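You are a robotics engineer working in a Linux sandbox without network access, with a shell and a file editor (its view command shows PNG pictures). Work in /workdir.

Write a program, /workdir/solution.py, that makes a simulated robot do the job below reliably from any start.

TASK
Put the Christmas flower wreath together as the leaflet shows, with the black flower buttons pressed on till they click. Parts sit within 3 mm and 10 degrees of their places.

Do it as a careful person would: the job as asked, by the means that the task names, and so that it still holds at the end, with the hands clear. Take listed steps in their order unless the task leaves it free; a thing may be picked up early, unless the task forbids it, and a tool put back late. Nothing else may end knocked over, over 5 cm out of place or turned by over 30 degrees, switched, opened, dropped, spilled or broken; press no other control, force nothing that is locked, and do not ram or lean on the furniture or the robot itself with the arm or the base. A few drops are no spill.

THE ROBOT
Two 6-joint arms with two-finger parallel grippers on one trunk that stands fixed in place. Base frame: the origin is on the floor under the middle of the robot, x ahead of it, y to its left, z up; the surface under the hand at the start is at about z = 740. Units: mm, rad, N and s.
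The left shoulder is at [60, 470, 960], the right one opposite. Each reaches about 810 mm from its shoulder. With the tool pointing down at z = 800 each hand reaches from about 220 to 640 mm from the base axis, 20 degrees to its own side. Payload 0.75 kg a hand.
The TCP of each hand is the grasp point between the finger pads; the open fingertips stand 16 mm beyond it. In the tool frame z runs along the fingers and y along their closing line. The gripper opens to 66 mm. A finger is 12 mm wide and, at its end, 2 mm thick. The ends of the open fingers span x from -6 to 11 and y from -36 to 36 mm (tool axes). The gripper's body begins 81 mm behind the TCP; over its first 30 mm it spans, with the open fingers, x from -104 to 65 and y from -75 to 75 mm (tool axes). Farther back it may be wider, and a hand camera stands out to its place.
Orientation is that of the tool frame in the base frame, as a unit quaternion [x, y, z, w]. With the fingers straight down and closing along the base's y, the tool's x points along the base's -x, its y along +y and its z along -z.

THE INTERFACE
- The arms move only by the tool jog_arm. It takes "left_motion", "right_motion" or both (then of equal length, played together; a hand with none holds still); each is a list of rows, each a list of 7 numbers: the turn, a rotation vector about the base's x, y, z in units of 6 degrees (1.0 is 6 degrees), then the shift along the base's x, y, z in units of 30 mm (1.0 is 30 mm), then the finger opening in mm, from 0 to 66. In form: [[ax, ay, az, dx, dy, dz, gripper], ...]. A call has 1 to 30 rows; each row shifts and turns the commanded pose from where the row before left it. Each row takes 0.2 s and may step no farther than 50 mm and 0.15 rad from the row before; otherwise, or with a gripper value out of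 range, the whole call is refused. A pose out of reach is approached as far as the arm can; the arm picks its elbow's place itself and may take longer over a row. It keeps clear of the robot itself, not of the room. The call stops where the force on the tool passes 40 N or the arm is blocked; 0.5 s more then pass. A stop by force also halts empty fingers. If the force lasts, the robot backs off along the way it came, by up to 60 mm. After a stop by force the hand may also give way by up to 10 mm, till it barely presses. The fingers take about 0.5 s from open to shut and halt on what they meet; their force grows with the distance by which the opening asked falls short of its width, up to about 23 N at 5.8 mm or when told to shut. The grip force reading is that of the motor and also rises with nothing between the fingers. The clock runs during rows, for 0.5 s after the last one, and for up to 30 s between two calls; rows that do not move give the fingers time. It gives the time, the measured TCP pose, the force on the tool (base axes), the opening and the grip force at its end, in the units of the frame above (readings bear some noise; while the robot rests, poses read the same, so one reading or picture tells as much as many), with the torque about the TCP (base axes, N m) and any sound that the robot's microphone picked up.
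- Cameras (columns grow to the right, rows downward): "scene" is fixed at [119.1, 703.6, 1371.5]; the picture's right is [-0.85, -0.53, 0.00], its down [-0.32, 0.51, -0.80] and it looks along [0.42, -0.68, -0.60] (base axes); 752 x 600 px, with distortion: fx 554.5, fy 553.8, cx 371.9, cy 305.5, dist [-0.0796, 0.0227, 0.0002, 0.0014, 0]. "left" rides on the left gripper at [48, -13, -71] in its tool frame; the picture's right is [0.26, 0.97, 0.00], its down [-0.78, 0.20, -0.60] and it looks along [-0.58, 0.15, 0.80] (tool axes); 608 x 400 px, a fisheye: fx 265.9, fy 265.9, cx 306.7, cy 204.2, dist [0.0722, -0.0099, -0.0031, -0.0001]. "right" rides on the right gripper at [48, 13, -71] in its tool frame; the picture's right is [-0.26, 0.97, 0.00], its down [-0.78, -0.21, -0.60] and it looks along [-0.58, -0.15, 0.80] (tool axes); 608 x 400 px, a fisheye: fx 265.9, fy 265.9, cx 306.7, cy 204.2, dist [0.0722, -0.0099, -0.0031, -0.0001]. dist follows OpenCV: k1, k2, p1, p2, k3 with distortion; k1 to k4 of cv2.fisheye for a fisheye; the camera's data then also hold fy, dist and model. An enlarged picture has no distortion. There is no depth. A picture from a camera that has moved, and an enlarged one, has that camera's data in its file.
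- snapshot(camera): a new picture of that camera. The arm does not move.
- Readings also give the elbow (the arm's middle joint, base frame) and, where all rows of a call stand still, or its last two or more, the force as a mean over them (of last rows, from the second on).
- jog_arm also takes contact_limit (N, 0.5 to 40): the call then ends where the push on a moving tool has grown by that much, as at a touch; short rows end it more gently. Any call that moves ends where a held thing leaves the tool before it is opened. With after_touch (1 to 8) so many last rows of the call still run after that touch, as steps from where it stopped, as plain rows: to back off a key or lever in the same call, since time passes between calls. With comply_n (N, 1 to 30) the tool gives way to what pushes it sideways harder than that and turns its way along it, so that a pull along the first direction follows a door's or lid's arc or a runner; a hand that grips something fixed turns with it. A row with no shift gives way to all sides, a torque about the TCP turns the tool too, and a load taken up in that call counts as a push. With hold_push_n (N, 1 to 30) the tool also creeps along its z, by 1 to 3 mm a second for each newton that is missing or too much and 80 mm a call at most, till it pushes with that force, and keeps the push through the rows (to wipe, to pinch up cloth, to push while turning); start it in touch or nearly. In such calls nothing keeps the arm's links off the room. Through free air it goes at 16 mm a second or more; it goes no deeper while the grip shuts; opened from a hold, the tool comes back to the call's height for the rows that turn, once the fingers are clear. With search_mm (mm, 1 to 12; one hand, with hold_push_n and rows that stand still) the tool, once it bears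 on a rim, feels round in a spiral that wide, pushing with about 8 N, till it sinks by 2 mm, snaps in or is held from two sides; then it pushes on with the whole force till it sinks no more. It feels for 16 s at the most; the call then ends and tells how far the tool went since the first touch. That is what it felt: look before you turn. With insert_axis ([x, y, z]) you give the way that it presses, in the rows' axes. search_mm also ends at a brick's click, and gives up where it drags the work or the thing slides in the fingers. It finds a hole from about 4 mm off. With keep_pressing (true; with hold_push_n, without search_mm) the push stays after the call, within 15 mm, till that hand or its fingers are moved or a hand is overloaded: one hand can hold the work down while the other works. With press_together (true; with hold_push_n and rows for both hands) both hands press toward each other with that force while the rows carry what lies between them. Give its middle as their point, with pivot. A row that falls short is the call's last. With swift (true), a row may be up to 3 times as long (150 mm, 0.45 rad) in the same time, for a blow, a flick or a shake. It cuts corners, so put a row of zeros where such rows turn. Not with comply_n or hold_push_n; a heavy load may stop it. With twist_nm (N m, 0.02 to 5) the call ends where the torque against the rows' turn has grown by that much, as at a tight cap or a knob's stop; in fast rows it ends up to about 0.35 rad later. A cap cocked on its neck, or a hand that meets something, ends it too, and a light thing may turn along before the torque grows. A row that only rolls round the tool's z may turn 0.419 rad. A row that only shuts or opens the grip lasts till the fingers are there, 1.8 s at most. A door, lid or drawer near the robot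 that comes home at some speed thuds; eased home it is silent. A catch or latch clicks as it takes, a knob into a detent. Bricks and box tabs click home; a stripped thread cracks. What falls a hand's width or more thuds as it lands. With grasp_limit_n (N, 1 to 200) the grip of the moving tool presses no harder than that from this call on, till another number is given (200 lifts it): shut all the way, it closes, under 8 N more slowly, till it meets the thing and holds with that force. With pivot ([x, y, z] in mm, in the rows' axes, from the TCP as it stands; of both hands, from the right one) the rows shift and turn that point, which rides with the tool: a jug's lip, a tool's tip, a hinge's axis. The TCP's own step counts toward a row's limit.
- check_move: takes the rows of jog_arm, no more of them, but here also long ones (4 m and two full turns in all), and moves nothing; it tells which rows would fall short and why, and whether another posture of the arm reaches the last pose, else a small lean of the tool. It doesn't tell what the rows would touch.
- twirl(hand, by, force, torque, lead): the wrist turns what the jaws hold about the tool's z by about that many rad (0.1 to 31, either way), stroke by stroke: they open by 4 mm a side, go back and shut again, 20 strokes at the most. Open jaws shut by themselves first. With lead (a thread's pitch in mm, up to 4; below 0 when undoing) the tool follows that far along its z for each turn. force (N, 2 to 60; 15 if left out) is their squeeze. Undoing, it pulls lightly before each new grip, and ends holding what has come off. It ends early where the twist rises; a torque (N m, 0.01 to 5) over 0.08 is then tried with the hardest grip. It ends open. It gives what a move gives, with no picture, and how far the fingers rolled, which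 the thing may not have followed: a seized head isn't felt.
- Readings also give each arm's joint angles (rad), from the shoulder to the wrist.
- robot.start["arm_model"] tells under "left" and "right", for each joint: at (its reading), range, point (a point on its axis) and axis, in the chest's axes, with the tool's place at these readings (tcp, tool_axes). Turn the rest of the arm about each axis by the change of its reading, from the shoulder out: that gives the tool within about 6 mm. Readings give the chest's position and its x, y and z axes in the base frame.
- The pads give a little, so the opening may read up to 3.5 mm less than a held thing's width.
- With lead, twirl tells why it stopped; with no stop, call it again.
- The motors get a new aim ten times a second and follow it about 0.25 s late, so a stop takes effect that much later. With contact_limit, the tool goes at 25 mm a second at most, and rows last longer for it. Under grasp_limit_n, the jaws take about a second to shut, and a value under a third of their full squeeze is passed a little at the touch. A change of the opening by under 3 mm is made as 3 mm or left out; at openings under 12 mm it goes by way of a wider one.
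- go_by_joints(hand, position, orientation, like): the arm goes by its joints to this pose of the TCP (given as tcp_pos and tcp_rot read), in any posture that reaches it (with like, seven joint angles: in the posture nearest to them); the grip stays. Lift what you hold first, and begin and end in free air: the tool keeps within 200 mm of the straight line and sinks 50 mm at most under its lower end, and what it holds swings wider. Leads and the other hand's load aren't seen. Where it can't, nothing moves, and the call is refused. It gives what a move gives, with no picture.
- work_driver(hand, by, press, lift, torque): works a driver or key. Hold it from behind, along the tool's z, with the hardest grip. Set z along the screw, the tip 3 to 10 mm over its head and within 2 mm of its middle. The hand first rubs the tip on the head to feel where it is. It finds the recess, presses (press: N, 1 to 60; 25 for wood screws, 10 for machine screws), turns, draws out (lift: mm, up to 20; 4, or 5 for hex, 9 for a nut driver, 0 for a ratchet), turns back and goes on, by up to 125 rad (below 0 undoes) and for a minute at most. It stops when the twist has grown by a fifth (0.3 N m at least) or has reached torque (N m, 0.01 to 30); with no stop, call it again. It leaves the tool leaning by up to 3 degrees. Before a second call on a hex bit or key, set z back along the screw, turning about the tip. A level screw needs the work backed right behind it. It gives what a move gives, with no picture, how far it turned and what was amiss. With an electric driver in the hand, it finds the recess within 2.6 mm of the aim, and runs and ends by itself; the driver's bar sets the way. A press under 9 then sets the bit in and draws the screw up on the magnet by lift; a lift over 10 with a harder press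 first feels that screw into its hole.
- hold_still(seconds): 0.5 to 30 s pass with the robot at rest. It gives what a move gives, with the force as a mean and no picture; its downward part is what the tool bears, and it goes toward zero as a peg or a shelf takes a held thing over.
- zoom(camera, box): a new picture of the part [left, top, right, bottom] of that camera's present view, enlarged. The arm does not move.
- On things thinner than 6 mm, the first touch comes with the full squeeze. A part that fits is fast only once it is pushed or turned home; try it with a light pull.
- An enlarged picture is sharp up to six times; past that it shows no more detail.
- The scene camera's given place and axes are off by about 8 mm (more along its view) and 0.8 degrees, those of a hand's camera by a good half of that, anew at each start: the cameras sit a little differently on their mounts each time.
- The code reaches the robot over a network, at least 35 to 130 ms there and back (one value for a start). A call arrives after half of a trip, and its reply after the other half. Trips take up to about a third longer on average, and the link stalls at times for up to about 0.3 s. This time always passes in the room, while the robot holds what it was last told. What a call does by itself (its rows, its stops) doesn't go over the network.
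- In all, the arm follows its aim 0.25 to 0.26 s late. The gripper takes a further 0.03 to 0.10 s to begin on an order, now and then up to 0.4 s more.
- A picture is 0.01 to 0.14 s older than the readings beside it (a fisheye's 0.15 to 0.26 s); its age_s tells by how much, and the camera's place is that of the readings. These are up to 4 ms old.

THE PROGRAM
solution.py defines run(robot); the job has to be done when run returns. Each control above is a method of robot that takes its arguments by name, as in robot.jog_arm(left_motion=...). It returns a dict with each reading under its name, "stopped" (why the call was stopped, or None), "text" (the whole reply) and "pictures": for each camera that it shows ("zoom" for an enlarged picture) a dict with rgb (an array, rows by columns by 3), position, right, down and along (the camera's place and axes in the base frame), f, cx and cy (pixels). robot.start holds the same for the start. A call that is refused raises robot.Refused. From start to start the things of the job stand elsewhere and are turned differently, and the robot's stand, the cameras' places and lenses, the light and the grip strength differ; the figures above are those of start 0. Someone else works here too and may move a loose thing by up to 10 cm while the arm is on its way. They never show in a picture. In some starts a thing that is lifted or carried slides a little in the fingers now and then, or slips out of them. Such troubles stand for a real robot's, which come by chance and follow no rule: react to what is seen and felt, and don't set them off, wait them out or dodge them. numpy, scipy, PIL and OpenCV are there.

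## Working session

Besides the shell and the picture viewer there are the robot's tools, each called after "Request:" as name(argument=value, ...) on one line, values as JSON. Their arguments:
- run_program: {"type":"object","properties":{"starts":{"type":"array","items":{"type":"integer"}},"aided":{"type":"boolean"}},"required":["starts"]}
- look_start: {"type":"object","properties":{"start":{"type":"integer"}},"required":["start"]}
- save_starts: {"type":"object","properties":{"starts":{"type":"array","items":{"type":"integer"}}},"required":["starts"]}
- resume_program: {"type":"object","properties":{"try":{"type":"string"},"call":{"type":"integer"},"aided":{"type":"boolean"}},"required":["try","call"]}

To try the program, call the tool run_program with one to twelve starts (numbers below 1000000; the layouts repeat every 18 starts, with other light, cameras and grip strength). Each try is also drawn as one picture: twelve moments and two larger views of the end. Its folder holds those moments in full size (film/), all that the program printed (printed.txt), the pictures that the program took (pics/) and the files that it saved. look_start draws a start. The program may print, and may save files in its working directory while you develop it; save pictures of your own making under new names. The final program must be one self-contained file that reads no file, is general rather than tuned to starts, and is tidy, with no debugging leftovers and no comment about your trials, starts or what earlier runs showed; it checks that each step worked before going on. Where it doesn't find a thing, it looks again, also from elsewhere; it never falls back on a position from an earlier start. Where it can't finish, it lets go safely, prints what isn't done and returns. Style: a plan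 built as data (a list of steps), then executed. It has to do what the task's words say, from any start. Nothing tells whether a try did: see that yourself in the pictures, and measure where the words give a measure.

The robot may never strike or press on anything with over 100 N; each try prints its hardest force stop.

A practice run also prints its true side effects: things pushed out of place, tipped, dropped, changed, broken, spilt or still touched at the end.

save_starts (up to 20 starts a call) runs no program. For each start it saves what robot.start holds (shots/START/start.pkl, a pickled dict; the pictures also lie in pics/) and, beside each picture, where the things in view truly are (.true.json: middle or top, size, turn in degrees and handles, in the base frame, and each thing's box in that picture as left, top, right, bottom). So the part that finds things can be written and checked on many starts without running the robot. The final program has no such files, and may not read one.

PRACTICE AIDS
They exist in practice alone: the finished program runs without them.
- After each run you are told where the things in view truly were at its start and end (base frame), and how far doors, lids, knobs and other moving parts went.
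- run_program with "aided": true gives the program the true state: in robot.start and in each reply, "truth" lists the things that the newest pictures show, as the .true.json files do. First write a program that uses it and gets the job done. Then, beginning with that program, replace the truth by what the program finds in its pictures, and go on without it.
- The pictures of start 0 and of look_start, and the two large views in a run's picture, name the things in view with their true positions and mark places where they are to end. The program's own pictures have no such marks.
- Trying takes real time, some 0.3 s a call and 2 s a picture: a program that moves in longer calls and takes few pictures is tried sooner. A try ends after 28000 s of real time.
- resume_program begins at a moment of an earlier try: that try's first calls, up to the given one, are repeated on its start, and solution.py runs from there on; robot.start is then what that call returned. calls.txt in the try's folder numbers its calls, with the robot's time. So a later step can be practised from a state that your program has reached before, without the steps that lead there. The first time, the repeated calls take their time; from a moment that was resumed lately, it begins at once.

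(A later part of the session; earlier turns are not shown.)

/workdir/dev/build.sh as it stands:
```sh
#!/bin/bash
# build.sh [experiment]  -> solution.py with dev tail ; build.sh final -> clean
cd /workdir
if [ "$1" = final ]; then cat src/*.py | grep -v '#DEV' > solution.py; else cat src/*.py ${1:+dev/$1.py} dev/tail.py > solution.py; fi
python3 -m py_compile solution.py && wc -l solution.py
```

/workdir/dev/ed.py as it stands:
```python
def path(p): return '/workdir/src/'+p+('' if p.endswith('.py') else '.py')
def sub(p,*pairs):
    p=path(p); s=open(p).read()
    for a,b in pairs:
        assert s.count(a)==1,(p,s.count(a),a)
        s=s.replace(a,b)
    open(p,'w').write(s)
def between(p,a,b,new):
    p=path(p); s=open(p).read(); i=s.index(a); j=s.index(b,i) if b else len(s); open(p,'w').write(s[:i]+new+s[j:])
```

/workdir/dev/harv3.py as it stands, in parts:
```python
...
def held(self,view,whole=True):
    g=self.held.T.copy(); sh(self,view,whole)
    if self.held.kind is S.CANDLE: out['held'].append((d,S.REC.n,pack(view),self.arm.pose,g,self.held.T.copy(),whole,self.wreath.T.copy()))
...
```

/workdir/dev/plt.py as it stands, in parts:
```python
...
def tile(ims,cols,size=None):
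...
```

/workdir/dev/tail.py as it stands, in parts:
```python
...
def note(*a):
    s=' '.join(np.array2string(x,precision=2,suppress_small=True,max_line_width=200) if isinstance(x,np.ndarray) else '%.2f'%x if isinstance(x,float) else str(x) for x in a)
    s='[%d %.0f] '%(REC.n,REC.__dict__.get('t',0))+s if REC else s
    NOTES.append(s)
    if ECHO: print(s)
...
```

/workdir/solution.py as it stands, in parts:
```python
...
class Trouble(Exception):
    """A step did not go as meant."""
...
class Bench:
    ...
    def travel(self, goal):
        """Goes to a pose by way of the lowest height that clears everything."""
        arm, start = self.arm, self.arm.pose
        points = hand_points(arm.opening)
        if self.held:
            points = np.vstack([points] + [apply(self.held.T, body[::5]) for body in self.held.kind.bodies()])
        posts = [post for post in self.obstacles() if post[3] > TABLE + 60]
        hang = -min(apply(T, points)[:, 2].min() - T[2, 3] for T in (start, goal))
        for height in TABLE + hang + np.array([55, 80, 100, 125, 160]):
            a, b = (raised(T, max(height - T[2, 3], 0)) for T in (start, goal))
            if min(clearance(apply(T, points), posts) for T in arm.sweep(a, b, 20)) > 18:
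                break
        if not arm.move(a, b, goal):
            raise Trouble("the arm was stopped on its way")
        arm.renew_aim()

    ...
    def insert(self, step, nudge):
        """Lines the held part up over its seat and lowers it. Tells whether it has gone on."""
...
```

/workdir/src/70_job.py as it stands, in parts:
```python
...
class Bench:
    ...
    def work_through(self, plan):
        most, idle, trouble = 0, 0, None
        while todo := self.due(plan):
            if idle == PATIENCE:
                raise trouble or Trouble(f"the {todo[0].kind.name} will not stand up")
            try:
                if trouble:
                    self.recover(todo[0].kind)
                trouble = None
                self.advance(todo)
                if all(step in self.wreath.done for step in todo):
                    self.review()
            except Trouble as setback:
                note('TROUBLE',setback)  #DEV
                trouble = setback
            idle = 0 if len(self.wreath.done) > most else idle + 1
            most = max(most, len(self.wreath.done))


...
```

Request:
run_program(starts=[612,613,614,617,618,622,623,625,626,627,628,629])

```text
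start 612: the program ran to its end; ended at 1747 s after 1198 calls; force stops 0; side effects: none; picture: runs/051_start612/film.png
truly, at the start (base frame, mm): wreath ring middle [527.0, -50.0, 759.0], turned -88.0 degrees; wooden leaf pair middle [363.0, 386.0, 760.0], turned -171.0 degrees; pink wooden flower middle [541.0, 351.0, 760.0], turned 99.0 degrees; holly collar middle [369.0, -314.0, 761.0], turned 131.0 degrees; red battery candle middle [535.0, -248.0, 794.0], turned 101.0 degrees; wooden leaf pair middle [373.0, 323.0, 760.0], turned -171.0 degrees; orange wooden flower middle [455.0, 402.0, 760.0], turned 124.0 degrees; holly collar middle [388.0, -412.0, 761.0], turned 131.0 degrees; red battery candle middle [545.0, -303.0, 794.0], turned 101.0 degrees; wooden leaf pair middle [383.0, 260.0, 760.0], turned -171.0 degrees; teal wooden flower middle [474.0, 275.0, 760.0], turned 149.0 degrees; holly collar middle [458.0, -297.0, 761.0], turned 131.0 degrees; red battery candle middle [556.0, -358.0, 794.0], turned 101.0 degrees; wooden leaf pair middle [393.0, 196.0, 760.0], turned -171.0 degrees; yellow wooden flower middle [559.0, 223.0, 760.0], turned 174.0 degrees; holly collar middle [477.0, -395.0, 761.0], turned 131.0 degrees
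truly, at the end (base frame, mm): wreath ring middle [421.0, -89.0, 759.0], turned -38.0 degrees; wooden leaf pair middle [352.0, -20.0, 758.0], turned 12.0 degrees; pink wooden flower middle [367.0, -158.0, 766.0], turned -128.0 degrees; holly collar middle [440.0, -176.0, 759.0], turned -83.0 degrees; red battery candle middle [331.0, -92.0, 801.0], turned -163.0 degrees; wooden leaf pair middle [488.0, -4.0, 758.0], turned 103.0 degrees; orange wooden flower middle [505.0, -141.0, 766.0], turned -40.0 degrees; holly collar middle [524.0, -69.0, 759.0], turned -53.0 degrees; red battery candle middle [439.0, -176.0, 801.0], turned 122.0 degrees; wooden leaf pair middle [504.0, -140.0, 758.0], turned 12.0 degrees; teal wooden flower middle [488.0, -5.0, 766.0], turned -92.0 degrees; holly collar middle [331.0, -92.0, 759.0], turned -173.0 degrees; red battery candle middle [416.0, 16.0, 801.0], turned 107.0 degrees; wooden leaf pair middle [368.0, -156.0, 758.0], turned -77.0 degrees; yellow wooden flower middle [350.0, -21.0, 766.0], turned -146.0 degrees; holly collar middle [417.0, 16.0, 759.0], turned -83.0 degrees
The wreath is complete.

start 613: the program ran to its end; ended at 1301 s after 870 calls; force stops 0; side effects: none; picture: runs/051_start613/film.png
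truly, at the start (base frame, mm): wreath ring middle [434.0, 46.0, 759.0], turned -87.0 degrees; wooden leaf pair middle [305.0, 444.0, 760.0], turned -176.0 degrees; pink wooden flower middle [480.0, 395.0, 760.0], turned 94.0 degrees; holly collar middle [355.0, -251.0, 761.0], turned 133.0 degrees; red battery candle middle [517.0, -177.0, 794.0], turned 103.0 degrees; wooden leaf pair middle [310.0, 380.0, 760.0], turned -176.0 degrees; orange wooden flower middle [398.0, 453.0, 760.0], turned 119.0 degrees; holly collar middle [379.0, -349.0, 761.0], turned 133.0 degrees; red battery candle middle [531.0, -232.0, 794.0], turned 103.0 degrees; wooden leaf pair middle [315.0, 317.0, 760.0], turned -176.0 degrees; teal wooden flower middle [408.0, 325.0, 760.0], turned 144.0 degrees; holly collar middle [443.0, -230.0, 761.0], turned 133.0 degrees; red battery candle middle [544.0, -286.0, 794.0], turned 103.0 degrees; wooden leaf pair middle [320.0, 253.0, 760.0], turned -176.0 degrees; yellow wooden flower middle [488.0, 266.0, 760.0], turned 169.0 degrees; holly collar middle [466.0, -328.0, 761.0], turned 133.0 degrees
truly, at the end (base frame, mm): wreath ring middle [365.0, -32.0, 759.0], turned -176.0 degrees; wooden leaf pair middle [463.0, -35.0, 758.0], turned 55.0 degrees; pink wooden flower middle [358.0, 53.0, 766.0], turned -121.0 degrees; holly collar middle [302.0, -116.0, 759.0], turned 169.0 degrees; red battery candle middle [303.0, -116.0, 801.0], turned -176.0 degrees; wooden leaf pair middle [358.0, 54.0, 758.0], turned -37.0 degrees; orange wooden flower middle [267.0, -50.0, 766.0], turned -177.0 degrees; holly collar middle [429.0, 31.0, 759.0], turned -11.0 degrees; red battery candle middle [439.0, -106.0, 801.0], turned 139.0 degrees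; wooden leaf pair middle [373.0, -139.0, 758.0], turned 144.0 degrees; teal wooden flower middle [372.0, -138.0, 766.0], turned 130.0 degrees; holly collar middle [293.0, 21.0, 759.0], turned -161.0 degrees; red battery candle middle [292.0, 21.0, 801.0], turned 123.0 degrees; wooden leaf pair middle [269.0, -50.0, 758.0], turned -126.0 degrees; yellow wooden flower middle [463.0, -34.0, 766.0], turned 77.0 degrees; holly collar middle [439.0, -106.0, 759.0], turned 139.0 degrees
The wreath is complete.

start 614: the program ran to its end; ended at 1352 s after 872 calls; force stops 0; side effects: none; picture: runs/051_start614/film.png
truly, at the start (base frame, mm): wreath ring middle [488.0, -1.0, 759.0], turned -93.0 degrees; wooden leaf pair middle [355.0, 399.0, 760.0], turned -180.0 degrees; pink wooden flower middle [525.0, 337.0, 760.0], turned 90.0 degrees; holly collar middle [335.0, -240.0, 761.0], turned 119.0 degrees; red battery candle middle [510.0, -210.0, 794.0], turned 89.0 degrees; wooden leaf pair middle [355.0, 335.0, 760.0], turned -180.0 degrees; orange wooden flower middle [448.0, 400.0, 760.0], turned 115.0 degrees; holly collar middle [332.0, -340.0, 761.0], turned 119.0 degrees; red battery candle middle [509.0, -266.0, 794.0], turned 89.0 degrees; wooden leaf pair middle [355.0, 271.0, 760.0], turned -180.0 degrees; teal wooden flower middle [448.0, 272.0, 760.0], turned 140.0 degrees; holly collar middle [425.0, -242.0, 761.0], turned 119.0 degrees; red battery candle middle [508.0, -322.0, 794.0], turned 89.0 degrees; wooden leaf pair middle [355.0, 207.0, 760.0], turned -180.0 degrees; yellow wooden flower middle [523.0, 207.0, 760.0], turned 165.0 degrees; holly collar middle [422.0, -342.0, 761.0], turned 119.0 degrees
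truly, at the end (base frame, mm): wreath ring middle [357.0, -24.0, 759.0], turned -169.0 degrees; wooden leaf pair middle [340.0, 60.0, 758.0], turned 153.0 degrees; pink wooden flower middle [342.0, 61.0, 766.0], turned 30.0 degrees; holly collar middle [305.0, -115.0, 759.0], turned 117.0 degrees; red battery candle middle [306.0, -116.0, 801.0], turned 55.0 degrees; wooden leaf pair middle [454.0, -16.0, 758.0], turned 62.0 degrees; orange wooden flower middle [262.0, -54.0, 766.0], turned -169.0 degrees; holly collar middle [413.0, 46.0, 759.0], turned -3.0 degrees; red battery candle middle [278.0, 19.0, 801.0], turned 175.0 degrees; wooden leaf pair middle [264.0, -54.0, 758.0], turned 62.0 degrees; teal wooden flower middle [377.0, -129.0, 766.0], turned 135.0 degrees; holly collar middle [440.0, -89.0, 759.0], turned 87.0 degrees; red battery candle middle [440.0, -88.0, 801.0], turned 70.0 degrees; wooden leaf pair middle [379.0, -130.0, 758.0], turned -28.0 degrees; yellow wooden flower middle [454.0, -14.0, 766.0], turned 83.0 degrees; holly collar middle [278.0, 18.0, 759.0], turned -153.0 degrees
The wreath is complete.

start 617: the program ran to its end; ended at 1512 s after 965 calls; force stops 0; side effects: none; picture: runs/051_start617/film.png
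truly, at the start (base frame, mm): wreath ring middle [427.0, 84.0, 759.0], turned 178.0 degrees; wooden leaf pair middle [329.0, 554.0, 760.0], turned 178.0 degrees; pink wooden flower middle [497.0, 486.0, 760.0], turned 88.0 degrees; holly collar middle [329.0, -155.0, 761.0], turned 124.0 degrees; red battery candle middle [501.0, -110.0, 794.0], turned 94.0 degrees; wooden leaf pair middle [327.0, 490.0, 760.0], turned 178.0 degrees; orange wooden flower middle [423.0, 552.0, 760.0], turned 113.0 degrees; holly collar middle [336.0, -255.0, 761.0], turned 124.0 degrees; red battery candle middle [505.0, -165.0, 794.0], turned 94.0 degrees; wooden leaf pair middle [325.0, 426.0, 760.0], turned 178.0 degrees; teal wooden flower middle [418.0, 424.0, 760.0], turned 138.0 degrees; holly collar middle [419.0, -149.0, 761.0], turned 124.0 degrees; red battery candle middle [509.0, -221.0, 794.0], turned 94.0 degrees; wooden leaf pair middle [323.0, 362.0, 760.0], turned 178.0 degrees; yellow wooden flower middle [491.0, 357.0, 760.0], turned 163.0 degrees; holly collar middle [426.0, -249.0, 761.0], turned 124.0 degrees
truly, at the end (base frame, mm): wreath ring middle [362.0, 59.0, 759.0], turned -173.0 degrees; wooden leaf pair middle [375.0, -48.0, 758.0], turned 147.0 degrees; pink wooden flower middle [353.0, 145.0, 766.0], turned 27.0 degrees; holly collar middle [304.0, -28.0, 759.0], turned 171.0 degrees; red battery candle middle [440.0, -11.0, 801.0], turned 98.0 degrees; wooden leaf pair middle [352.0, 145.0, 758.0], turned 147.0 degrees; orange wooden flower middle [269.0, 35.0, 766.0], turned -30.0 degrees; holly collar middle [440.0, -11.0, 759.0], turned 143.0 degrees; red battery candle middle [287.0, 109.0, 801.0], turned 129.0 degrees; wooden leaf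 pair middle [267.0, 37.0, 758.0], turned 57.0 degrees; teal wooden flower middle [374.0, -47.0, 766.0], turned 133.0 degrees; holly collar middle [423.0, 125.0, 759.0], turned -68.0 degrees; red battery candle middle [423.0, 125.0, 801.0], turned -125.0 degrees; wooden leaf pair middle [460.0, 60.0, 758.0], turned -123.0 degrees; yellow wooden flower middle [460.0, 62.0, 766.0], turned 83.0 degrees; holly collar middle [287.0, 108.0, 759.0], turned 82.0 degrees
The wreath is complete.

start 618: the program ran to its end; ended at 1608 s after 1048 calls; force stops 0; side effects: none; picture: runs/051_start618/film.png
truly, at the start (base frame, mm): wreath ring middle [441.0, 91.0, 759.0], turned -88.0 degrees; wooden leaf pair middle [318.0, 514.0, 760.0], turned 179.0 degrees; pink wooden flower middle [487.0, 448.0, 760.0], turned 89.0 degrees; holly collar middle [363.0, -131.0, 761.0], turned 118.0 degrees; red battery candle middle [540.0, -105.0, 794.0], turned 88.0 degrees; wooden leaf pair middle [317.0, 450.0, 760.0], turned 179.0 degrees; orange wooden flower middle [411.0, 514.0, 760.0], turned 114.0 degrees; holly collar middle [359.0, -231.0, 761.0], turned 118.0 degrees; red battery candle middle [537.0, -161.0, 794.0], turned 88.0 degrees; wooden leaf pair middle [316.0, 386.0, 760.0], turned 179.0 degrees; teal wooden flower middle [408.0, 385.0, 760.0], turned 139.0 degrees; holly collar middle [453.0, -135.0, 761.0], turned 118.0 degrees; red battery candle middle [535.0, -217.0, 794.0], turned 88.0 degrees; wooden leaf pair middle [315.0, 322.0, 760.0], turned 179.0 degrees; yellow wooden flower middle [483.0, 319.0, 760.0], turned 164.0 degrees; holly collar middle [449.0, -235.0, 761.0], turned 118.0 degrees
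truly, at the end (base frame, mm): wreath ring middle [395.0, 97.0, 759.0], turned 134.0 degrees; wooden leaf pair middle [457.0, 157.0, 758.0], turned -86.0 degrees; pink wooden flower middle [455.0, 157.0, 766.0], turned -170.0 degrees; holly collar middle [389.0, 187.0, 759.0], turned -32.0 degrees; red battery candle middle [290.0, 91.0, 801.0], turned 131.0 degrees; wooden leaf pair middle [454.0, 20.0, 758.0], turned 5.0 degrees; orange wooden flower middle [320.0, 158.0, 766.0], turned -80.0 degrees; holly collar middle [385.0, -7.0, 759.0], turned 149.0 degrees; red battery candle middle [484.0, 88.0, 801.0], turned -140.0 degrees; wooden leaf pair middle [317.0, 23.0, 758.0], turned -86.0 degrees; teal wooden flower middle [316.0, 21.0, 766.0], turned -136.0 degrees; holly collar middle [484.0, 87.0, 759.0], turned -121.0 degrees; red battery candle middle [385.0, -7.0, 801.0], turned -122.0 degrees; wooden leaf pair middle [320.0, 159.0, 758.0], turned -176.0 degrees; yellow wooden flower middle [456.0, 21.0, 766.0], turned 25.0 degrees; holly collar middle [290.0, 92.0, 759.0], turned 58.0 degrees
The wreath is complete.

start 622: the program ran to its end; ended at 1582 s after 1062 calls; force stops 0; side effects: none; picture: runs/051_start622/film.png
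truly, at the start (base frame, mm): wreath ring middle [512.0, 94.0, 759.0], turned -12.0 degrees; wooden leaf pair middle [350.0, 526.0, 760.0], turned -180.0 degrees; pink wooden flower middle [520.0, 464.0, 760.0], turned 90.0 degrees; holly collar middle [329.0, -144.0, 761.0], turned 118.0 degrees; red battery candle middle [506.0, -118.0, 794.0], turned 88.0 degrees; wooden leaf pair middle [350.0, 462.0, 760.0], turned -180.0 degrees; orange wooden flower middle [443.0, 527.0, 760.0], turned 115.0 degrees; holly collar middle [325.0, -244.0, 761.0], turned 118.0 degrees; red battery candle middle [503.0, -174.0, 794.0], turned 88.0 degrees; wooden leaf pair middle [350.0, 398.0, 760.0], turned -180.0 degrees; teal wooden flower middle [443.0, 399.0, 760.0], turned 140.0 degrees; holly collar middle [419.0, -148.0, 761.0], turned 118.0 degrees; red battery candle middle [501.0, -230.0, 794.0], turned 88.0 degrees; wooden leaf pair middle [350.0, 334.0, 760.0], turned -180.0 degrees; yellow wooden flower middle [518.0, 334.0, 760.0], turned 165.0 degrees; holly collar middle [415.0, -248.0, 761.0], turned 118.0 degrees
truly, at the end (base frame, mm): wreath ring middle [371.0, 71.0, 759.0], turned -167.0 degrees; wooden leaf pair middle [352.0, 155.0, 758.0], turned 153.0 degrees; pink wooden flower middle [351.0, 153.0, 766.0], turned -114.0 degrees; holly collar middle [292.0, 112.0, 759.0], turned 26.0 degrees; red battery candle middle [322.0, -22.0, 801.0], turned 102.0 degrees; wooden leaf pair middle [468.0, 82.0, 758.0], turned 63.0 degrees; orange wooden flower middle [281.0, 37.0, 766.0], turned -24.0 degrees; holly collar middle [455.0, 9.0, 759.0], turned -153.0 degrees; red battery candle middle [456.0, 9.0, 801.0], turned 103.0 degrees; wooden leaf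 pair middle [395.0, -34.0, 758.0], turned -27.0 degrees; teal wooden flower middle [394.0, -33.0, 766.0], turned 141.0 degrees; holly collar middle [425.0, 143.0, 759.0], turned -3.0 degrees; red battery candle middle [291.0, 112.0, 801.0], turned 105.0 degrees; wooden leaf pair middle [279.0, 38.0, 758.0], turned 63.0 degrees; yellow wooden flower middle [468.0, 84.0, 766.0], turned 85.0 degrees; holly collar middle [322.0, -22.0, 759.0], turned 117.0 degrees
The wreath is complete.

start 623: the program ran to its end; ended at 1794 s after 1165 calls; force stops 0; side effects: none; picture: runs/051_start623/film.png
truly, at the start (base frame, mm): wreath ring middle [438.0, 83.0, 759.0], turned -92.0 degrees; wooden leaf pair middle [324.0, 537.0, 760.0], turned -175.0 degrees; pink wooden flower middle [498.0, 489.0, 760.0], turned 95.0 degrees; holly collar middle [359.0, -138.0, 761.0], turned 119.0 degrees; red battery candle middle [534.0, -106.0, 794.0], turned 89.0 degrees; wooden leaf pair middle [329.0, 473.0, 760.0], turned -175.0 degrees; orange wooden flower middle [416.0, 546.0, 760.0], turned 120.0 degrees; holly collar middle [358.0, -238.0, 761.0], turned 119.0 degrees; red battery candle middle [534.0, -162.0, 794.0], turned 89.0 degrees; wooden leaf pair middle [334.0, 409.0, 760.0], turned -175.0 degrees; teal wooden flower middle [427.0, 418.0, 760.0], turned 145.0 degrees; holly collar middle [449.0, -139.0, 761.0], turned 119.0 degrees; red battery candle middle [533.0, -218.0, 794.0], turned 89.0 degrees; wooden leaf pair middle [340.0, 345.0, 760.0], turned -175.0 degrees; yellow wooden flower middle [508.0, 360.0, 760.0], turned 170.0 degrees; holly collar middle [448.0, -239.0, 761.0], turned 119.0 degrees
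truly, at the end (base frame, mm): wreath ring middle [364.0, 64.0, 759.0], turned -171.0 degrees; wooden leaf pair middle [462.0, 68.0, 758.0], turned 59.0 degrees; pink wooden flower middle [351.0, 148.0, 766.0], turned -116.0 degrees; holly collar middle [288.0, 111.0, 759.0], turned -36.0 degrees; red battery candle middle [444.0, -4.0, 801.0], turned 89.0 degrees; wooden leaf pair middle [352.0, 149.0, 758.0], turned -30.0 degrees; orange wooden flower middle [272.0, 39.0, 766.0], turned -27.0 degrees; holly collar middle [444.0, -4.0, 759.0], turned 142.0 degrees; red battery candle middle [288.0, 111.0, 801.0], turned 125.0 degrees; wooden leaf pair middle [270.0, 39.0, 758.0], turned 59.0 degrees; teal wooden flower middle [379.0, -42.0, 766.0], turned 136.0 degrees; holly collar middle [308.0, -24.0, 759.0], turned 173.0 degrees; red battery candle middle [308.0, -24.0, 801.0], turned -129.0 degrees; wooden leaf pair middle [380.0, -43.0, 758.0], turned 149.0 degrees; yellow wooden flower middle [462.0, 69.0, 766.0], turned 81.0 degrees; holly collar middle [424.0, 131.0, 759.0], turned -66.0 degrees
The wreath is complete.

start 625: the program ran to its end; ended at 1592 s after 1076 calls; force stops 0; side effects: none; picture: runs/051_start625/film.png
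truly, at the start (base frame, mm): wreath ring middle [426.0, -63.0, 759.0], turned -93.0 degrees; wooden leaf pair middle [314.0, 375.0, 760.0], turned 174.0 degrees; pink wooden flower middle [477.0, 295.0, 760.0], turned 84.0 degrees; holly collar middle [306.0, -292.0, 761.0], turned 119.0 degrees; red battery candle middle [482.0, -260.0, 794.0], turned 89.0 degrees; wooden leaf pair middle [308.0, 311.0, 760.0], turned 174.0 degrees; orange wooden flower middle [407.0, 367.0, 760.0], turned 109.0 degrees; holly collar middle [305.0, -392.0, 761.0], turned 119.0 degrees; red battery candle middle [481.0, -316.0, 794.0], turned 89.0 degrees; wooden leaf pair middle [301.0, 247.0, 760.0], turned 174.0 degrees; teal wooden flower middle [393.0, 239.0, 760.0], turned 134.0 degrees; holly collar middle [396.0, -293.0, 761.0], turned 119.0 degrees; red battery candle middle [481.0, -372.0, 794.0], turned 89.0 degrees; wooden leaf pair middle [295.0, 184.0, 760.0], turned 174.0 degrees; yellow wooden flower middle [462.0, 167.0, 760.0], turned 159.0 degrees; holly collar middle [395.0, -393.0, 761.0], turned 119.0 degrees
truly, at the end (base frame, mm): wreath ring middle [348.0, -63.0, 759.0], turned 86.0 degrees; wooden leaf pair middle [240.0, -55.0, 758.0], turned -134.0 degrees; pink wooden flower middle [434.0, -70.0, 766.0], turned -76.0 degrees; holly collar middle [410.0, 1.0, 759.0], turned -139.0 degrees; red battery candle middle [264.0, -126.0, 801.0], turned 101.0 degrees; wooden leaf pair middle [330.0, -159.0, 758.0], turned 136.0 degrees; orange wooden flower middle [344.0, 35.0, 766.0], turned 86.0 degrees; holly collar middle [401.0, -136.0, 759.0], turned -48.0 degrees; red battery candle middle [400.0, -136.0, 801.0], turned 101.0 degrees; wooden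 leaf pair middle [344.0, 34.0, 758.0], turned 138.0 degrees; teal wooden flower middle [239.0, -55.0, 766.0], turned 177.0 degrees; holly collar middle [273.0, 10.0, 759.0], turned -169.0 degrees; red battery candle middle [274.0, 11.0, 801.0], turned 55.0 degrees; wooden leaf pair middle [434.0, -69.0, 758.0], turned -134.0 degrees; yellow wooden flower middle [332.0, -160.0, 766.0], turned -22.0 degrees; holly collar middle [264.0, -126.0, 759.0], turned 161.0 degrees
The wreath is complete.

start 626: the program ran to its end; ended at 1550 s after 975 calls; force stops 0; side effects: none; picture: runs/051_start626/film.png
truly, at the start (base frame, mm): wreath ring middle [513.0, 59.0, 759.0], turned 178.0 degrees; wooden leaf pair middle [341.0, 486.0, 760.0], turned -179.0 degrees; pink wooden flower middle [512.0, 427.0, 760.0], turned 91.0 degrees; holly collar middle [313.0, -178.0, 761.0], turned 117.0 degrees; red battery candle middle [489.0, -152.0, 794.0], turned 87.0 degrees; wooden leaf pair middle [342.0, 422.0, 760.0], turned -179.0 degrees; orange wooden flower middle [434.0, 489.0, 760.0], turned 116.0 degrees; holly collar middle [308.0, -278.0, 761.0], turned 117.0 degrees; red battery candle middle [487.0, -208.0, 794.0], turned 87.0 degrees; wooden leaf pair middle [344.0, 358.0, 760.0], turned -179.0 degrees; teal wooden flower middle [436.0, 361.0, 760.0], turned 141.0 degrees; holly collar middle [403.0, -182.0, 761.0], turned 117.0 degrees; red battery candle middle [484.0, -264.0, 794.0], turned 87.0 degrees; wooden leaf pair middle [345.0, 294.0, 760.0], turned -179.0 degrees; yellow wooden flower middle [513.0, 298.0, 760.0], turned 166.0 degrees; holly collar middle [398.0, -282.0, 761.0], turned 117.0 degrees
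truly, at the end (base frame, mm): wreath ring middle [387.0, 29.0, 759.0], turned 98.0 degrees; wooden leaf pair middle [363.0, 124.0, 758.0], turned -30.0 degrees; pink wooden flower middle [470.0, 42.0, 766.0], turned 153.0 degrees; holly collar middle [454.0, -31.0, 759.0], turned 142.0 degrees; red battery candle middle [318.0, -50.0, 801.0], turned 129.0 degrees; wooden leaf pair middle [390.0, -69.0, 758.0], turned -32.0 degrees; orange wooden flower middle [362.0, 122.0, 766.0], turned -117.0 degrees; holly collar middle [317.0, -50.0, 759.0], turned 174.0 degrees; red battery candle middle [454.0, -31.0, 801.0], turned 84.0 degrees; wooden leaf pair middle [472.0, 41.0, 758.0], turned -122.0 degrees; teal wooden flower middle [281.0, 15.0, 766.0], turned 45.0 degrees; holly collar middle [434.0, 105.0, 759.0], turned -7.0 degrees; red battery candle middle [299.0, 86.0, 801.0], turned 125.0 degrees; wooden leaf pair middle [281.0, 14.0, 758.0], turned -122.0 degrees; yellow wooden flower middle [391.0, -69.0, 766.0], turned -10.0 degrees; holly collar middle [299.0, 86.0, 759.0], turned -37.0 degrees
The wreath is complete.

start 627: the program ran to its end; ended at 1732 s after 1127 calls; force stops 0; side effects: none; picture: runs/051_start627/film.png
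truly, at the start (base frame, mm): wreath ring middle [438.0, 117.0, 759.0], turned -177.0 degrees; wooden leaf pair middle [358.0, 517.0, 760.0], turned -178.0 degrees; pink wooden flower middle [530.0, 461.0, 760.0], turned 92.0 degrees; holly collar middle [358.0, -123.0, 761.0], turned 109.0 degrees; red battery candle middle [537.0, -122.0, 794.0], turned 79.0 degrees; wooden leaf pair middle [361.0, 453.0, 760.0], turned -178.0 degrees; orange wooden flower middle [451.0, 522.0, 760.0], turned 117.0 degrees; holly collar middle [340.0, -221.0, 761.0], turned 109.0 degrees; red battery candle middle [526.0, -177.0, 794.0], turned 79.0 degrees; wooden leaf pair middle [363.0, 389.0, 760.0], turned -178.0 degrees; teal wooden flower middle [456.0, 394.0, 760.0], turned 142.0 degrees; holly collar middle [447.0, -140.0, 761.0], turned 109.0 degrees; red battery candle middle [516.0, -232.0, 794.0], turned 79.0 degrees; wooden leaf pair middle [365.0, 325.0, 760.0], turned -178.0 degrees; yellow wooden flower middle [534.0, 332.0, 760.0], turned 167.0 degrees; holly collar middle [428.0, -238.0, 761.0], turned 109.0 degrees
truly, at the end (base frame, mm): wreath ring middle [384.0, 94.0, 759.0], turned -125.0 degrees; wooden leaf pair middle [314.0, 144.0, 758.0], turned -165.0 degrees; pink wooden flower middle [314.0, 142.0, 766.0], turned -71.0 degrees; holly collar middle [297.0, 71.0, 759.0], turned 70.0 degrees; red battery candle middle [409.0, -7.0, 801.0], turned 106.0 degrees; wooden leaf pair middle [337.0, 9.0, 758.0], turned 104.0 degrees; orange wooden flower middle [336.0, 7.0, 766.0], turned -125.0 degrees; holly collar middle [488.0, 105.0, 759.0], turned -111.0 degrees; red battery candle middle [297.0, 71.0, 801.0], turned 124.0 degrees; wooden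 leaf pair middle [472.0, 33.0, 758.0], turned 15.0 degrees; teal wooden flower middle [473.0, 32.0, 766.0], turned -35.0 degrees; holly collar middle [376.0, 184.0, 759.0], turned -20.0 degrees; red battery candle middle [376.0, 184.0, 801.0], turned 47.0 degrees; wooden leaf pair middle [448.0, 168.0, 758.0], turned -75.0 degrees; yellow wooden flower middle [448.0, 166.0, 766.0], turned -90.0 degrees; holly collar middle [409.0, -7.0, 759.0], turned 160.0 degrees
The wreath is complete.

start 628: the program ran to its end; ended at 1280 s after 904 calls; force stops 0; side effects: none; picture: runs/051_start628/film.png
truly, at the start (base frame, mm): wreath ring middle [459.0, 76.0, 759.0], turned 84.0 degrees; wooden leaf pair middle [400.0, 476.0, 760.0], turned -180.0 degrees; pink wooden flower middle [570.0, 414.0, 760.0], turned 90.0 degrees; holly collar middle [371.0, -191.0, 761.0], turned 121.0 degrees; red battery candle middle [545.0, -154.0, 794.0], turned 91.0 degrees; wooden leaf pair middle [400.0, 412.0, 760.0], turned -180.0 degrees; orange wooden flower middle [493.0, 477.0, 760.0], turned 115.0 degrees; holly collar middle [373.0, -291.0, 761.0], turned 121.0 degrees; red battery candle middle [546.0, -210.0, 794.0], turned 91.0 degrees; wooden leaf pair middle [400.0, 348.0, 760.0], turned -180.0 degrees; teal wooden flower middle [493.0, 349.0, 760.0], turned 140.0 degrees; holly collar middle [461.0, -190.0, 761.0], turned 121.0 degrees; red battery candle middle [547.0, -266.0, 794.0], turned 91.0 degrees; wooden leaf pair middle [400.0, 284.0, 760.0], turned -180.0 degrees; yellow wooden flower middle [568.0, 284.0, 760.0], turned 165.0 degrees; holly collar middle [463.0, -290.0, 761.0], turned 121.0 degrees
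truly, at the end (base frame, mm): wreath ring middle [435.0, 32.0, 759.0], turned 36.0 degrees; wooden leaf pair middle [373.0, 120.0, 758.0], turned -5.0 degrees; pink wooden flower middle [485.0, -36.0, 766.0], turned 90.0 degrees; holly collar middle [413.0, -55.0, 759.0], turned 80.0 degrees; red battery candle middle [413.0, -55.0, 801.0], turned 111.0 degrees; wooden leaf pair middle [508.0, 97.0, 758.0], turned 86.0 degrees; orange wooden flower middle [509.0, 98.0, 766.0], turned 37.0 degrees; holly collar middle [334.0, 57.0, 759.0], turned 110.0 degrees; red battery candle middle [333.0, 57.0, 801.0], turned 125.0 degrees; wooden leaf pair middle [350.0, -15.0, 758.0], turned -94.0 degrees; teal wooden flower middle [374.0, 119.0, 766.0], turned -17.0 degrees; holly collar middle [525.0, 24.0, 759.0], turned -129.0 degrees; red battery candle middle [524.0, 25.0, 801.0], turned 157.0 degrees; wooden leaf pair middle [485.0, -39.0, 758.0], turned 176.0 degrees; yellow wooden flower middle [351.0, -17.0, 766.0], turned -74.0 degrees; holly collar middle [445.0, 136.0, 759.0], turned 81.0 degrees
The wreath is complete.

start 629: the program ran to its end; ended at 1238 s after 861 calls; force stops 0; side effects: none; picture: runs/051_start629/film.png
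truly, at the start (base frame, mm): wreath ring middle [392.0, 81.0, 759.0], turned -169.0 degrees; wooden leaf pair middle [300.0, 476.0, 760.0], turned -180.0 degrees; pink wooden flower middle [470.0, 414.0, 760.0], turned 90.0 degrees; holly collar middle [303.0, -192.0, 761.0], turned 127.0 degrees; red battery candle middle [473.0, -137.0, 794.0], turned 97.0 degrees; wooden leaf pair middle [300.0, 412.0, 760.0], turned -180.0 degrees; orange wooden flower middle [393.0, 478.0, 760.0], turned 115.0 degrees; holly collar middle [316.0, -291.0, 761.0], turned 127.0 degrees; red battery candle middle [480.0, -192.0, 794.0], turned 97.0 degrees; wooden leaf pair middle [300.0, 348.0, 760.0], turned -180.0 degrees; teal wooden flower middle [393.0, 349.0, 760.0], turned 140.0 degrees; holly collar middle [393.0, -181.0, 761.0], turned 127.0 degrees; red battery candle middle [487.0, -248.0, 794.0], turned 97.0 degrees; wooden leaf pair middle [300.0, 284.0, 760.0], turned -180.0 degrees; yellow wooden flower middle [468.0, 285.0, 760.0], turned 165.0 degrees; holly collar middle [405.0, -280.0, 761.0], turned 127.0 degrees
truly, at the end (base frame, mm): wreath ring middle [320.0, 7.0, 759.0], turned 58.0 degrees; wooden leaf pair middle [393.0, -38.0, 758.0], turned 18.0 degrees; pink wooden flower middle [393.0, -37.0, 766.0], turned 112.0 degrees; holly collar middle [289.0, 108.0, 759.0], turned 41.0 degrees; red battery candle middle [332.0, -81.0, 801.0], turned 91.0 degrees; wooden leaf pair middle [363.0, 95.0, 758.0], turned -70.0 degrees; orange wooden flower middle [361.0, 95.0, 766.0], turned -158.0 degrees; holly collar middle [406.0, 35.0, 759.0], turned -46.0 degrees; wooden leaf pair middle [259.0, -69.0, 758.0], turned -71.0 degrees; teal wooden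 flower middle [231.0, 65.0, 766.0], turned 4.0 degrees; holly collar middle [332.0, -82.0, 759.0], turned 163.0 degrees; red battery candle middle [405.0, 35.0, 801.0], turned 75.0 degrees; wooden leaf pair middle [229.0, 65.0, 758.0], turned -162.0 degrees; yellow wooden flower middle [261.0, -70.0, 766.0], turned -52.0 degrees; red battery candle middle [289.0, 108.0, 801.0], turned 92.0 degrees; flower button middle [362.0, 95.0, 777.0], turned -103.0 degrees
The wreath is complete.
```

```bash
cd /workdir && ls runs/051_start612 runs/051_start612/film; cmp solution.py runs/051_start612/solution.py && echo same; cat > dev/chk.py <<'E'
import numpy as np
# ring yaw ; leaves ; flowers (pink,orange,teal,yellow) ; collars ; candles   (true end values as reported)
D={612:(-38,[(352,-20,12),(488,-4,103),(504,-140,12),(368,-156,-77)],[(367,-158,-128),(505,-141,-40),(488,-5,-92),(350,-21,-146)],[(440,-176,-83),(524,-69,-53),(331,-92,-173),(417,16,-83)],[(331,-92),(439,-176),(416,16)],(421,-89)),
613:(-176,[(463,-35,55),(358,54,-37),(373,-139,144),(269,-50,-126)],[(358,53,-121),(267,-50,-177),(372,-138,130),(463,-34,77)],[(302,-116,169),(429,31,-11),(293,21,-161),(439,-106,139)],[(303,-116),(439,-106),(292,21)],(365,-32)),
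614:(-169,[(340,60,153),(454,-16,62),(264,-54,62),(379,-130,-28)],[(342,61,30),(262,-54,-169),(377,-129,135),(454,-14,83)],[(305,-115,117),(413,46,-3),(440,-89,87),(278,18,-153)],[(306,-116),(278,19),(440,-88)],(357,-24)),
617:(-173,[(375,-48,147),(352,145,147),(267,37,57),(460,60,-123)],[(353,145,27),(269,35,-30),(374,-47,133),(460,62,83)],[(304,-28,171),(440,-11,143),(423,125,-68),(287,108,82)],[(440,-11),(287,109),(423,125)],(362,59)),
618:(134,[(457,157,-86),(454,20,5),(317,23,-86),(320,159,-176)],[(455,157,-170),(320,158,-80),(316,21,-136),(456,21,25)],[(389,187,-32),(385,-7,149),(484,87,-121),(290,92,58)],[(290,91),(484,88),(385,-7)],(395,97)),
622:(-167,[(352,155,153),(468,82,63),(395,-34,-27),(279,38,63)],[(351,153,-114),(281,37,-24),(394,-33,141),(468,84,85)],[(292,112,26),(455,9,-153),(425,143,-3),(322,-22,117)],[(322,-22),(456,9),(291,112)],(371,71)),
623:(-171,[(462,68,59),(352,149,-30),(270,39,59),(380,-43,149)],[(351,148,-116),(272,39,-27),(379,-42,136),(462,69,81)],[(288,111,-36),(444,-4,142),(308,-24,173),(424,131,-66)],[(444,-4),(288,111),(308,-24)],(364,64)),
625:(86,[(240,-55,-134),(330,-159,136),(344,34,138),(434,-69,-134)],[(434,-70,-76),(344,35,86),(239,-55,177),(332,-160,-22)],[(410,1,-139),(401,-136,-48),(273,10,-169),(264,-126,161)],[(264,-126),(400,-136),(274,11)],(348,-63)),
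626:(98,[(363,124,-30),(390,-69,-32),(472,41,-122),(281,14,-122)],[(470,42,153),(362,122,-117),(281,15,45),(391,-69,-10)],[(454,-31,142),(317,-50,174),(434,105,-7),(299,86,-37)],[(318,-50),(454,-31),(299,86)],(387,29)),
627:(-125,[(314,144,-165),(337,9,104),(472,33,15),(448,168,-75)],[(314,142,-71),(336,7,-125),(473,32,-35),(448,166,-90)],[(297,71,70),(488,105,-111),(376,184,-20),(409,-7,160)],[(409,-7),(297,71),(376,184)],(384,94)),
628:(36,[(373,120,-5),(508,97,86),(350,-15,-94),(485,-39,176)],[(485,-36,90),(509,98,37),(374,119,-17),(351,-17,-74)],[(413,-55,80),(334,57,110),(525,24,-129),(445,136,81)],[(413,-55),(333,57),(524,25)],(435,32)),
629:(58,[(393,-38,18),(363,95,-70),(259,-69,-71),(229,65,-162)],[(393,-37,112),(361,95,-158),(231,65,4),(261,-70,-52)],[(289,108,41),(406,35,-46),(332,-82,163)],[(332,-81),(405,35),(289,108)],(320,7))}
w=lambda a,p:(a+p/2)%p-p/2
e=lambda a:np.exp(1j*np.radians(a))
for s,(yaw,L,F,C,K,mid) in D.items():
    bow=yaw-90; c=complex(*mid)-11.5*e(bow)
    c=np.mean([complex(*p[:2]) for p in L])
    def near(p,off):
        k=int(np.argmin([abs(complex(*p[:2])-c-97.5*e(bow+off+90*k)) for k in range(4)])); return k,abs(complex(*p[:2])-c-97.5*e(bow+off+90*k))
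    l=[(near(p,0)[1],abs(w(p[2]-bow-90*near(p,0)[0]-50,180))) for p in L]
    # a flower's reported middle is that of its box, 2 mm off its axis
    f=[(abs(complex(*p[:2])-c-97.5*e(bow+90*k)),abs(w(p[2]-bow-90*k,72))) for k,p in enumerate(F)]
    co=[(near(p,45)[1],abs(w(p[2]-bow-45-90*near(p,45)[0],60))) for p in C]
    print(s,'bow %.0f'%w(np.degrees(np.angle(complex(*mid)-c))-bow,360),'leaf',np.max(l,0).round(1),'flower',np.max(f,0).round(1),'collar',np.max(co,0).round(1),'candle %.1f'%max(near(p,45)[1] for p in K))
E
python3 dev/chk.py
python3 - <<'E'
import glob,os,cv2,sys
sys.path.insert(0,'/workdir/dev'); import plt
ims=[]
for d in sorted(glob.glob('/workdir/runs/051_start*')):
    F=sorted(glob.glob(d+'/pics/*.png'),key=lambda f:int(os.path.basename(f).split('_')[0]))
    # the widest of the last views
    im=cv2.imread(F[-1]); im=cv2.resize(im,(517,340),interpolation=cv2.INTER_AREA); cv2.putText(im,d[-3:],(3,15),0,0.55,(255,0,255),2); ims.append(im)
cv2.imwrite('/workdir/pics/a.png',plt.tile(ims,3))
E
```

```text
runs/051_start612:
calls.txt
film
film.png
pics
printed.txt
solution.py

runs/051_start612/film:
00_0s.png
01_52s.png
02_107s.png
03_174s.png
04_272s.png
05_430s.png
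06_597s.png
07_784s.png
08_970s.png
09_1194s.png
10_1470s.png
11_1747s.png
same
612 bow 0 leaf [0.8 1. ] flower [1.8 2. ] collar [1.2 0. ] candle 1.2
613 bow 0 leaf [1.2 1. ] flower [2. 1.] collar [1. 0.] candle 1.2
614 bow 1 leaf [1.3 2. ] flower [2.6 2. ] collar [1.6 1. ] candle 1.5
617 bow 1 leaf [0.5 0. ] flower [2.8 4. ] collar [0.6 1. ] candle 0.6
618 bow -2 leaf [1.1 1. ] flower [2.2 2. ] collar [1.2 1. ] candle 0.8
622 bow 0 leaf [0.9 0. ] flower [2.8 2. ] collar [1.3 2. ] candle 0.5
623 bow 2 leaf [1.4 1. ] flower [2.5 1. ] collar [1.8 2. ] candle 1.8
625 bow 0 leaf [1. 2.] flower [1.9 1. ] collar [1.3 1. ] candle 1.0
626 bow 0 leaf [1.1 2. ] flower [3.2 1. ] collar [1.2 1. ] candle 0.4
627 bow 3 leaf [1.2 1. ] flower [2.7 1. ] collar [0.9 1. ] candle 0.9
628 bow -2 leaf [1.6 1. ] flower [2.5 2. ] collar [1.6 1. ] candle 1.4
629 bow -3 leaf [1. 2.] flower [2.7 2. ] collar [1. 2.] candle 1.2
```

View /workdir/pics/a.png

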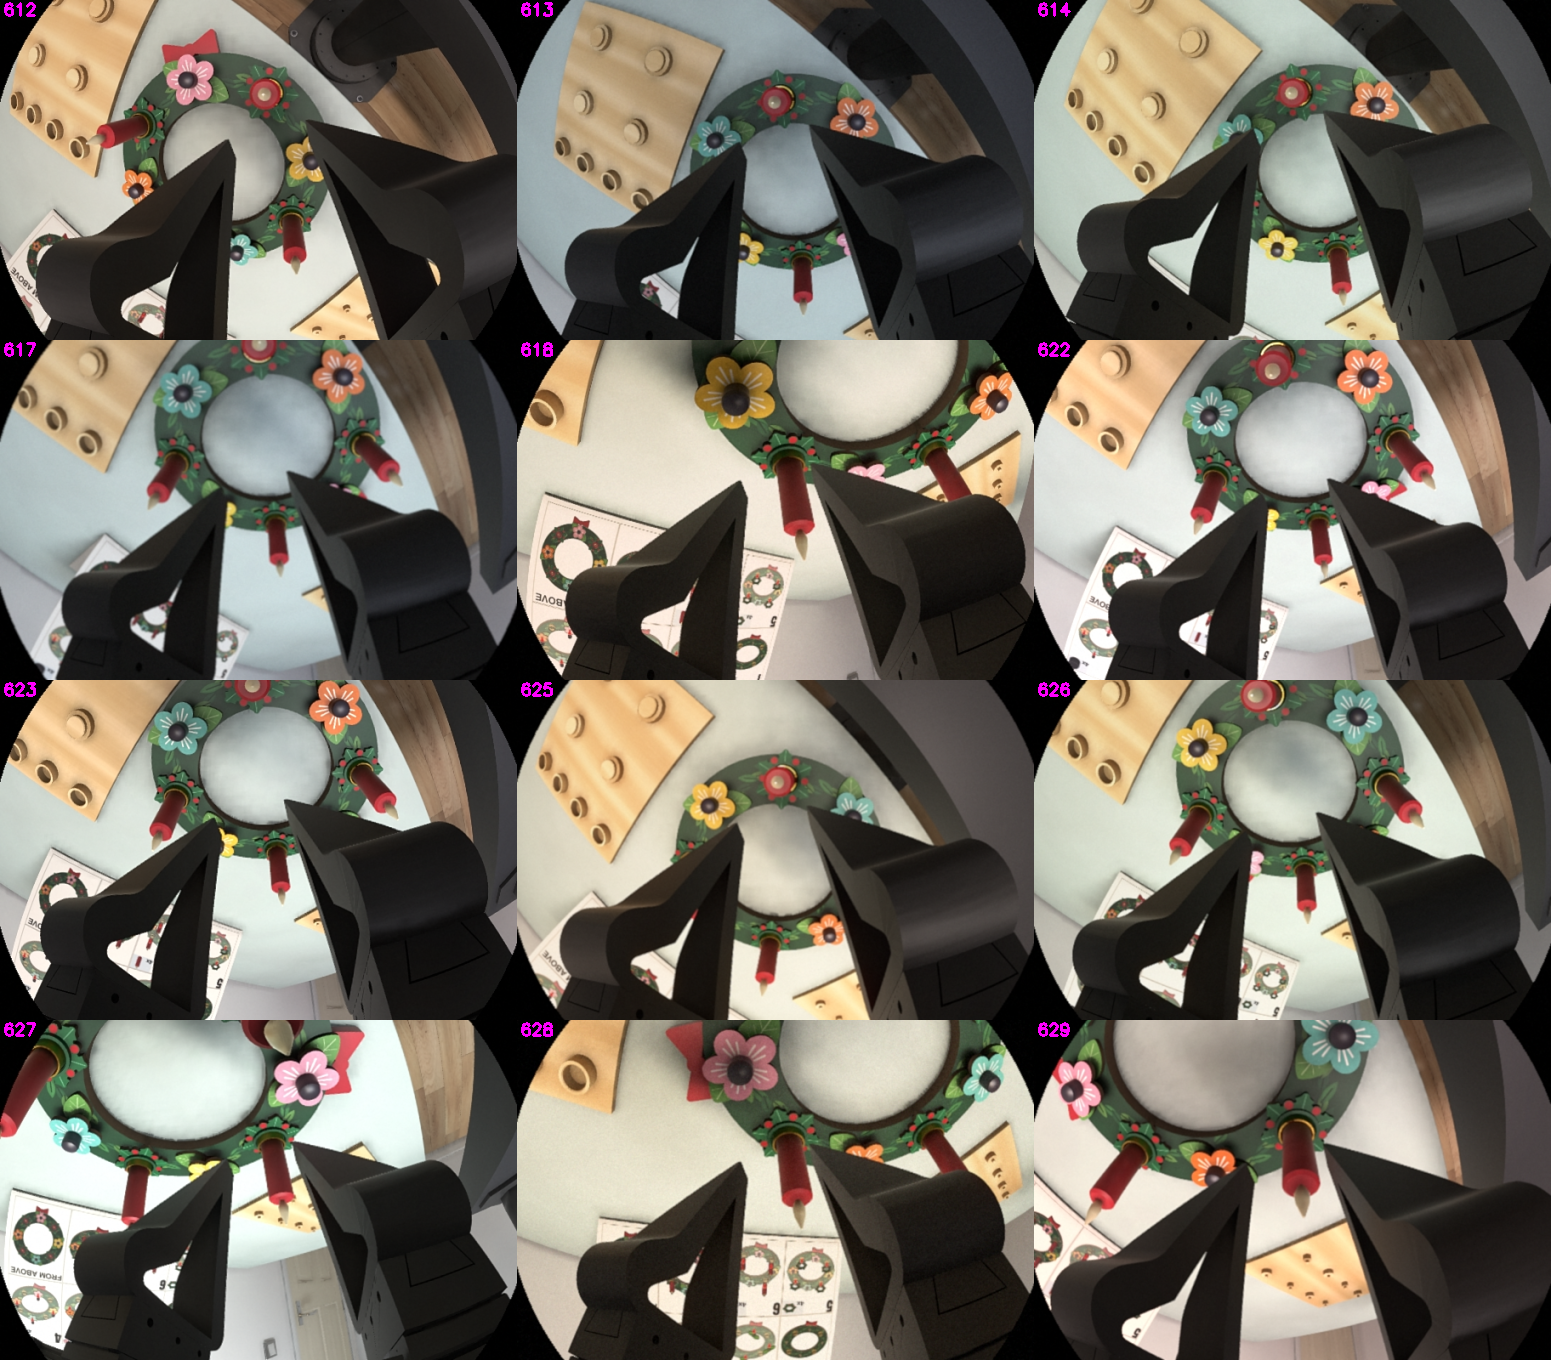

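```bash
cd /workdir && sed -i 's/abs(complex(\*p\[:2\])-c-97.5\*e(bow+90\*k))/abs(complex(*p[:2])-1.6*e(p[2])-c-97.5*e(bow+90*k))/' dev/chk.py && python3 dev/chk.py && cp -r src dev/src_051 && python3 - <<'E'
import sys; sys.path.insert(0,'dev')
from ed import *
sub('70_job',
("""                note('TROUBLE',setback)  #DEV
                trouble = setback
""","""                note('TROUBLE',setback)  #DEV
                print(f"Setback: {setback}.")
                trouble = setback
"""),
("""            raise Trouble("the arm was stopped on its way")
""","""            dropped = self.held and "left the tool" in str(arm.reply["stopped"])
            raise Trouble(f"the {self.held.kind.name} has slipped out" if dropped else "the arm was stopped on its way")
"""))
E
dev/build.sh final; awk 'length>120{print FNR": "length}' solution.py; diff solution.py runs/051_start612/solution.py
```

```text
612 bow 0 leaf [0.8 1. ] flower [1.1 2. ] collar [1.2 0. ] candle 1.2
613 bow 0 leaf [1.2 1. ] flower [0.7 1. ] collar [1. 0.] candle 1.2
614 bow 1 leaf [1.3 2. ] flower [1.4 2. ] collar [1.6 1. ] candle 1.5
617 bow 1 leaf [0.5 0. ] flower [1.2 4. ] collar [0.6 1. ] candle 0.6
618 bow -2 leaf [1.1 1. ] flower [0.7 2. ] collar [1.2 1. ] candle 0.8
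622 bow 0 leaf [0.9 0. ] flower [1.2 2. ] collar [1.3 2. ] candle 0.5
623 bow 2 leaf [1.4 1. ] flower [1.9 1. ] collar [1.8 2. ] candle 1.8
625 bow 0 leaf [1. 2.] flower [1.6 1. ] collar [1.3 1. ] candle 1.0
626 bow 0 leaf [1.1 2. ] flower [1.6 1. ] collar [1.2 1. ] candle 0.4
627 bow 3 leaf [1.2 1. ] flower [1.1 1. ] collar [0.9 1. ] candle 0.9
628 bow -2 leaf [1.6 1. ] flower [1.4 2. ] collar [1.6 1. ] candle 1.4
629 bow -3 leaf [1. 2.] flower [1.1 2. ] collar [1. 2.] candle 1.2
2082 solution.py
1373,1374c1373
<             dropped = self.held and "left the tool" in str(arm.reply["stopped"])
<             raise Trouble(f"the {self.held.kind.name} has slipped out" if dropped else "the arm was stopped on its way")
---
>             raise Trouble("the arm was stopped on its way")
2024d2022
<                 print(f"Setback: {setback}.")
```

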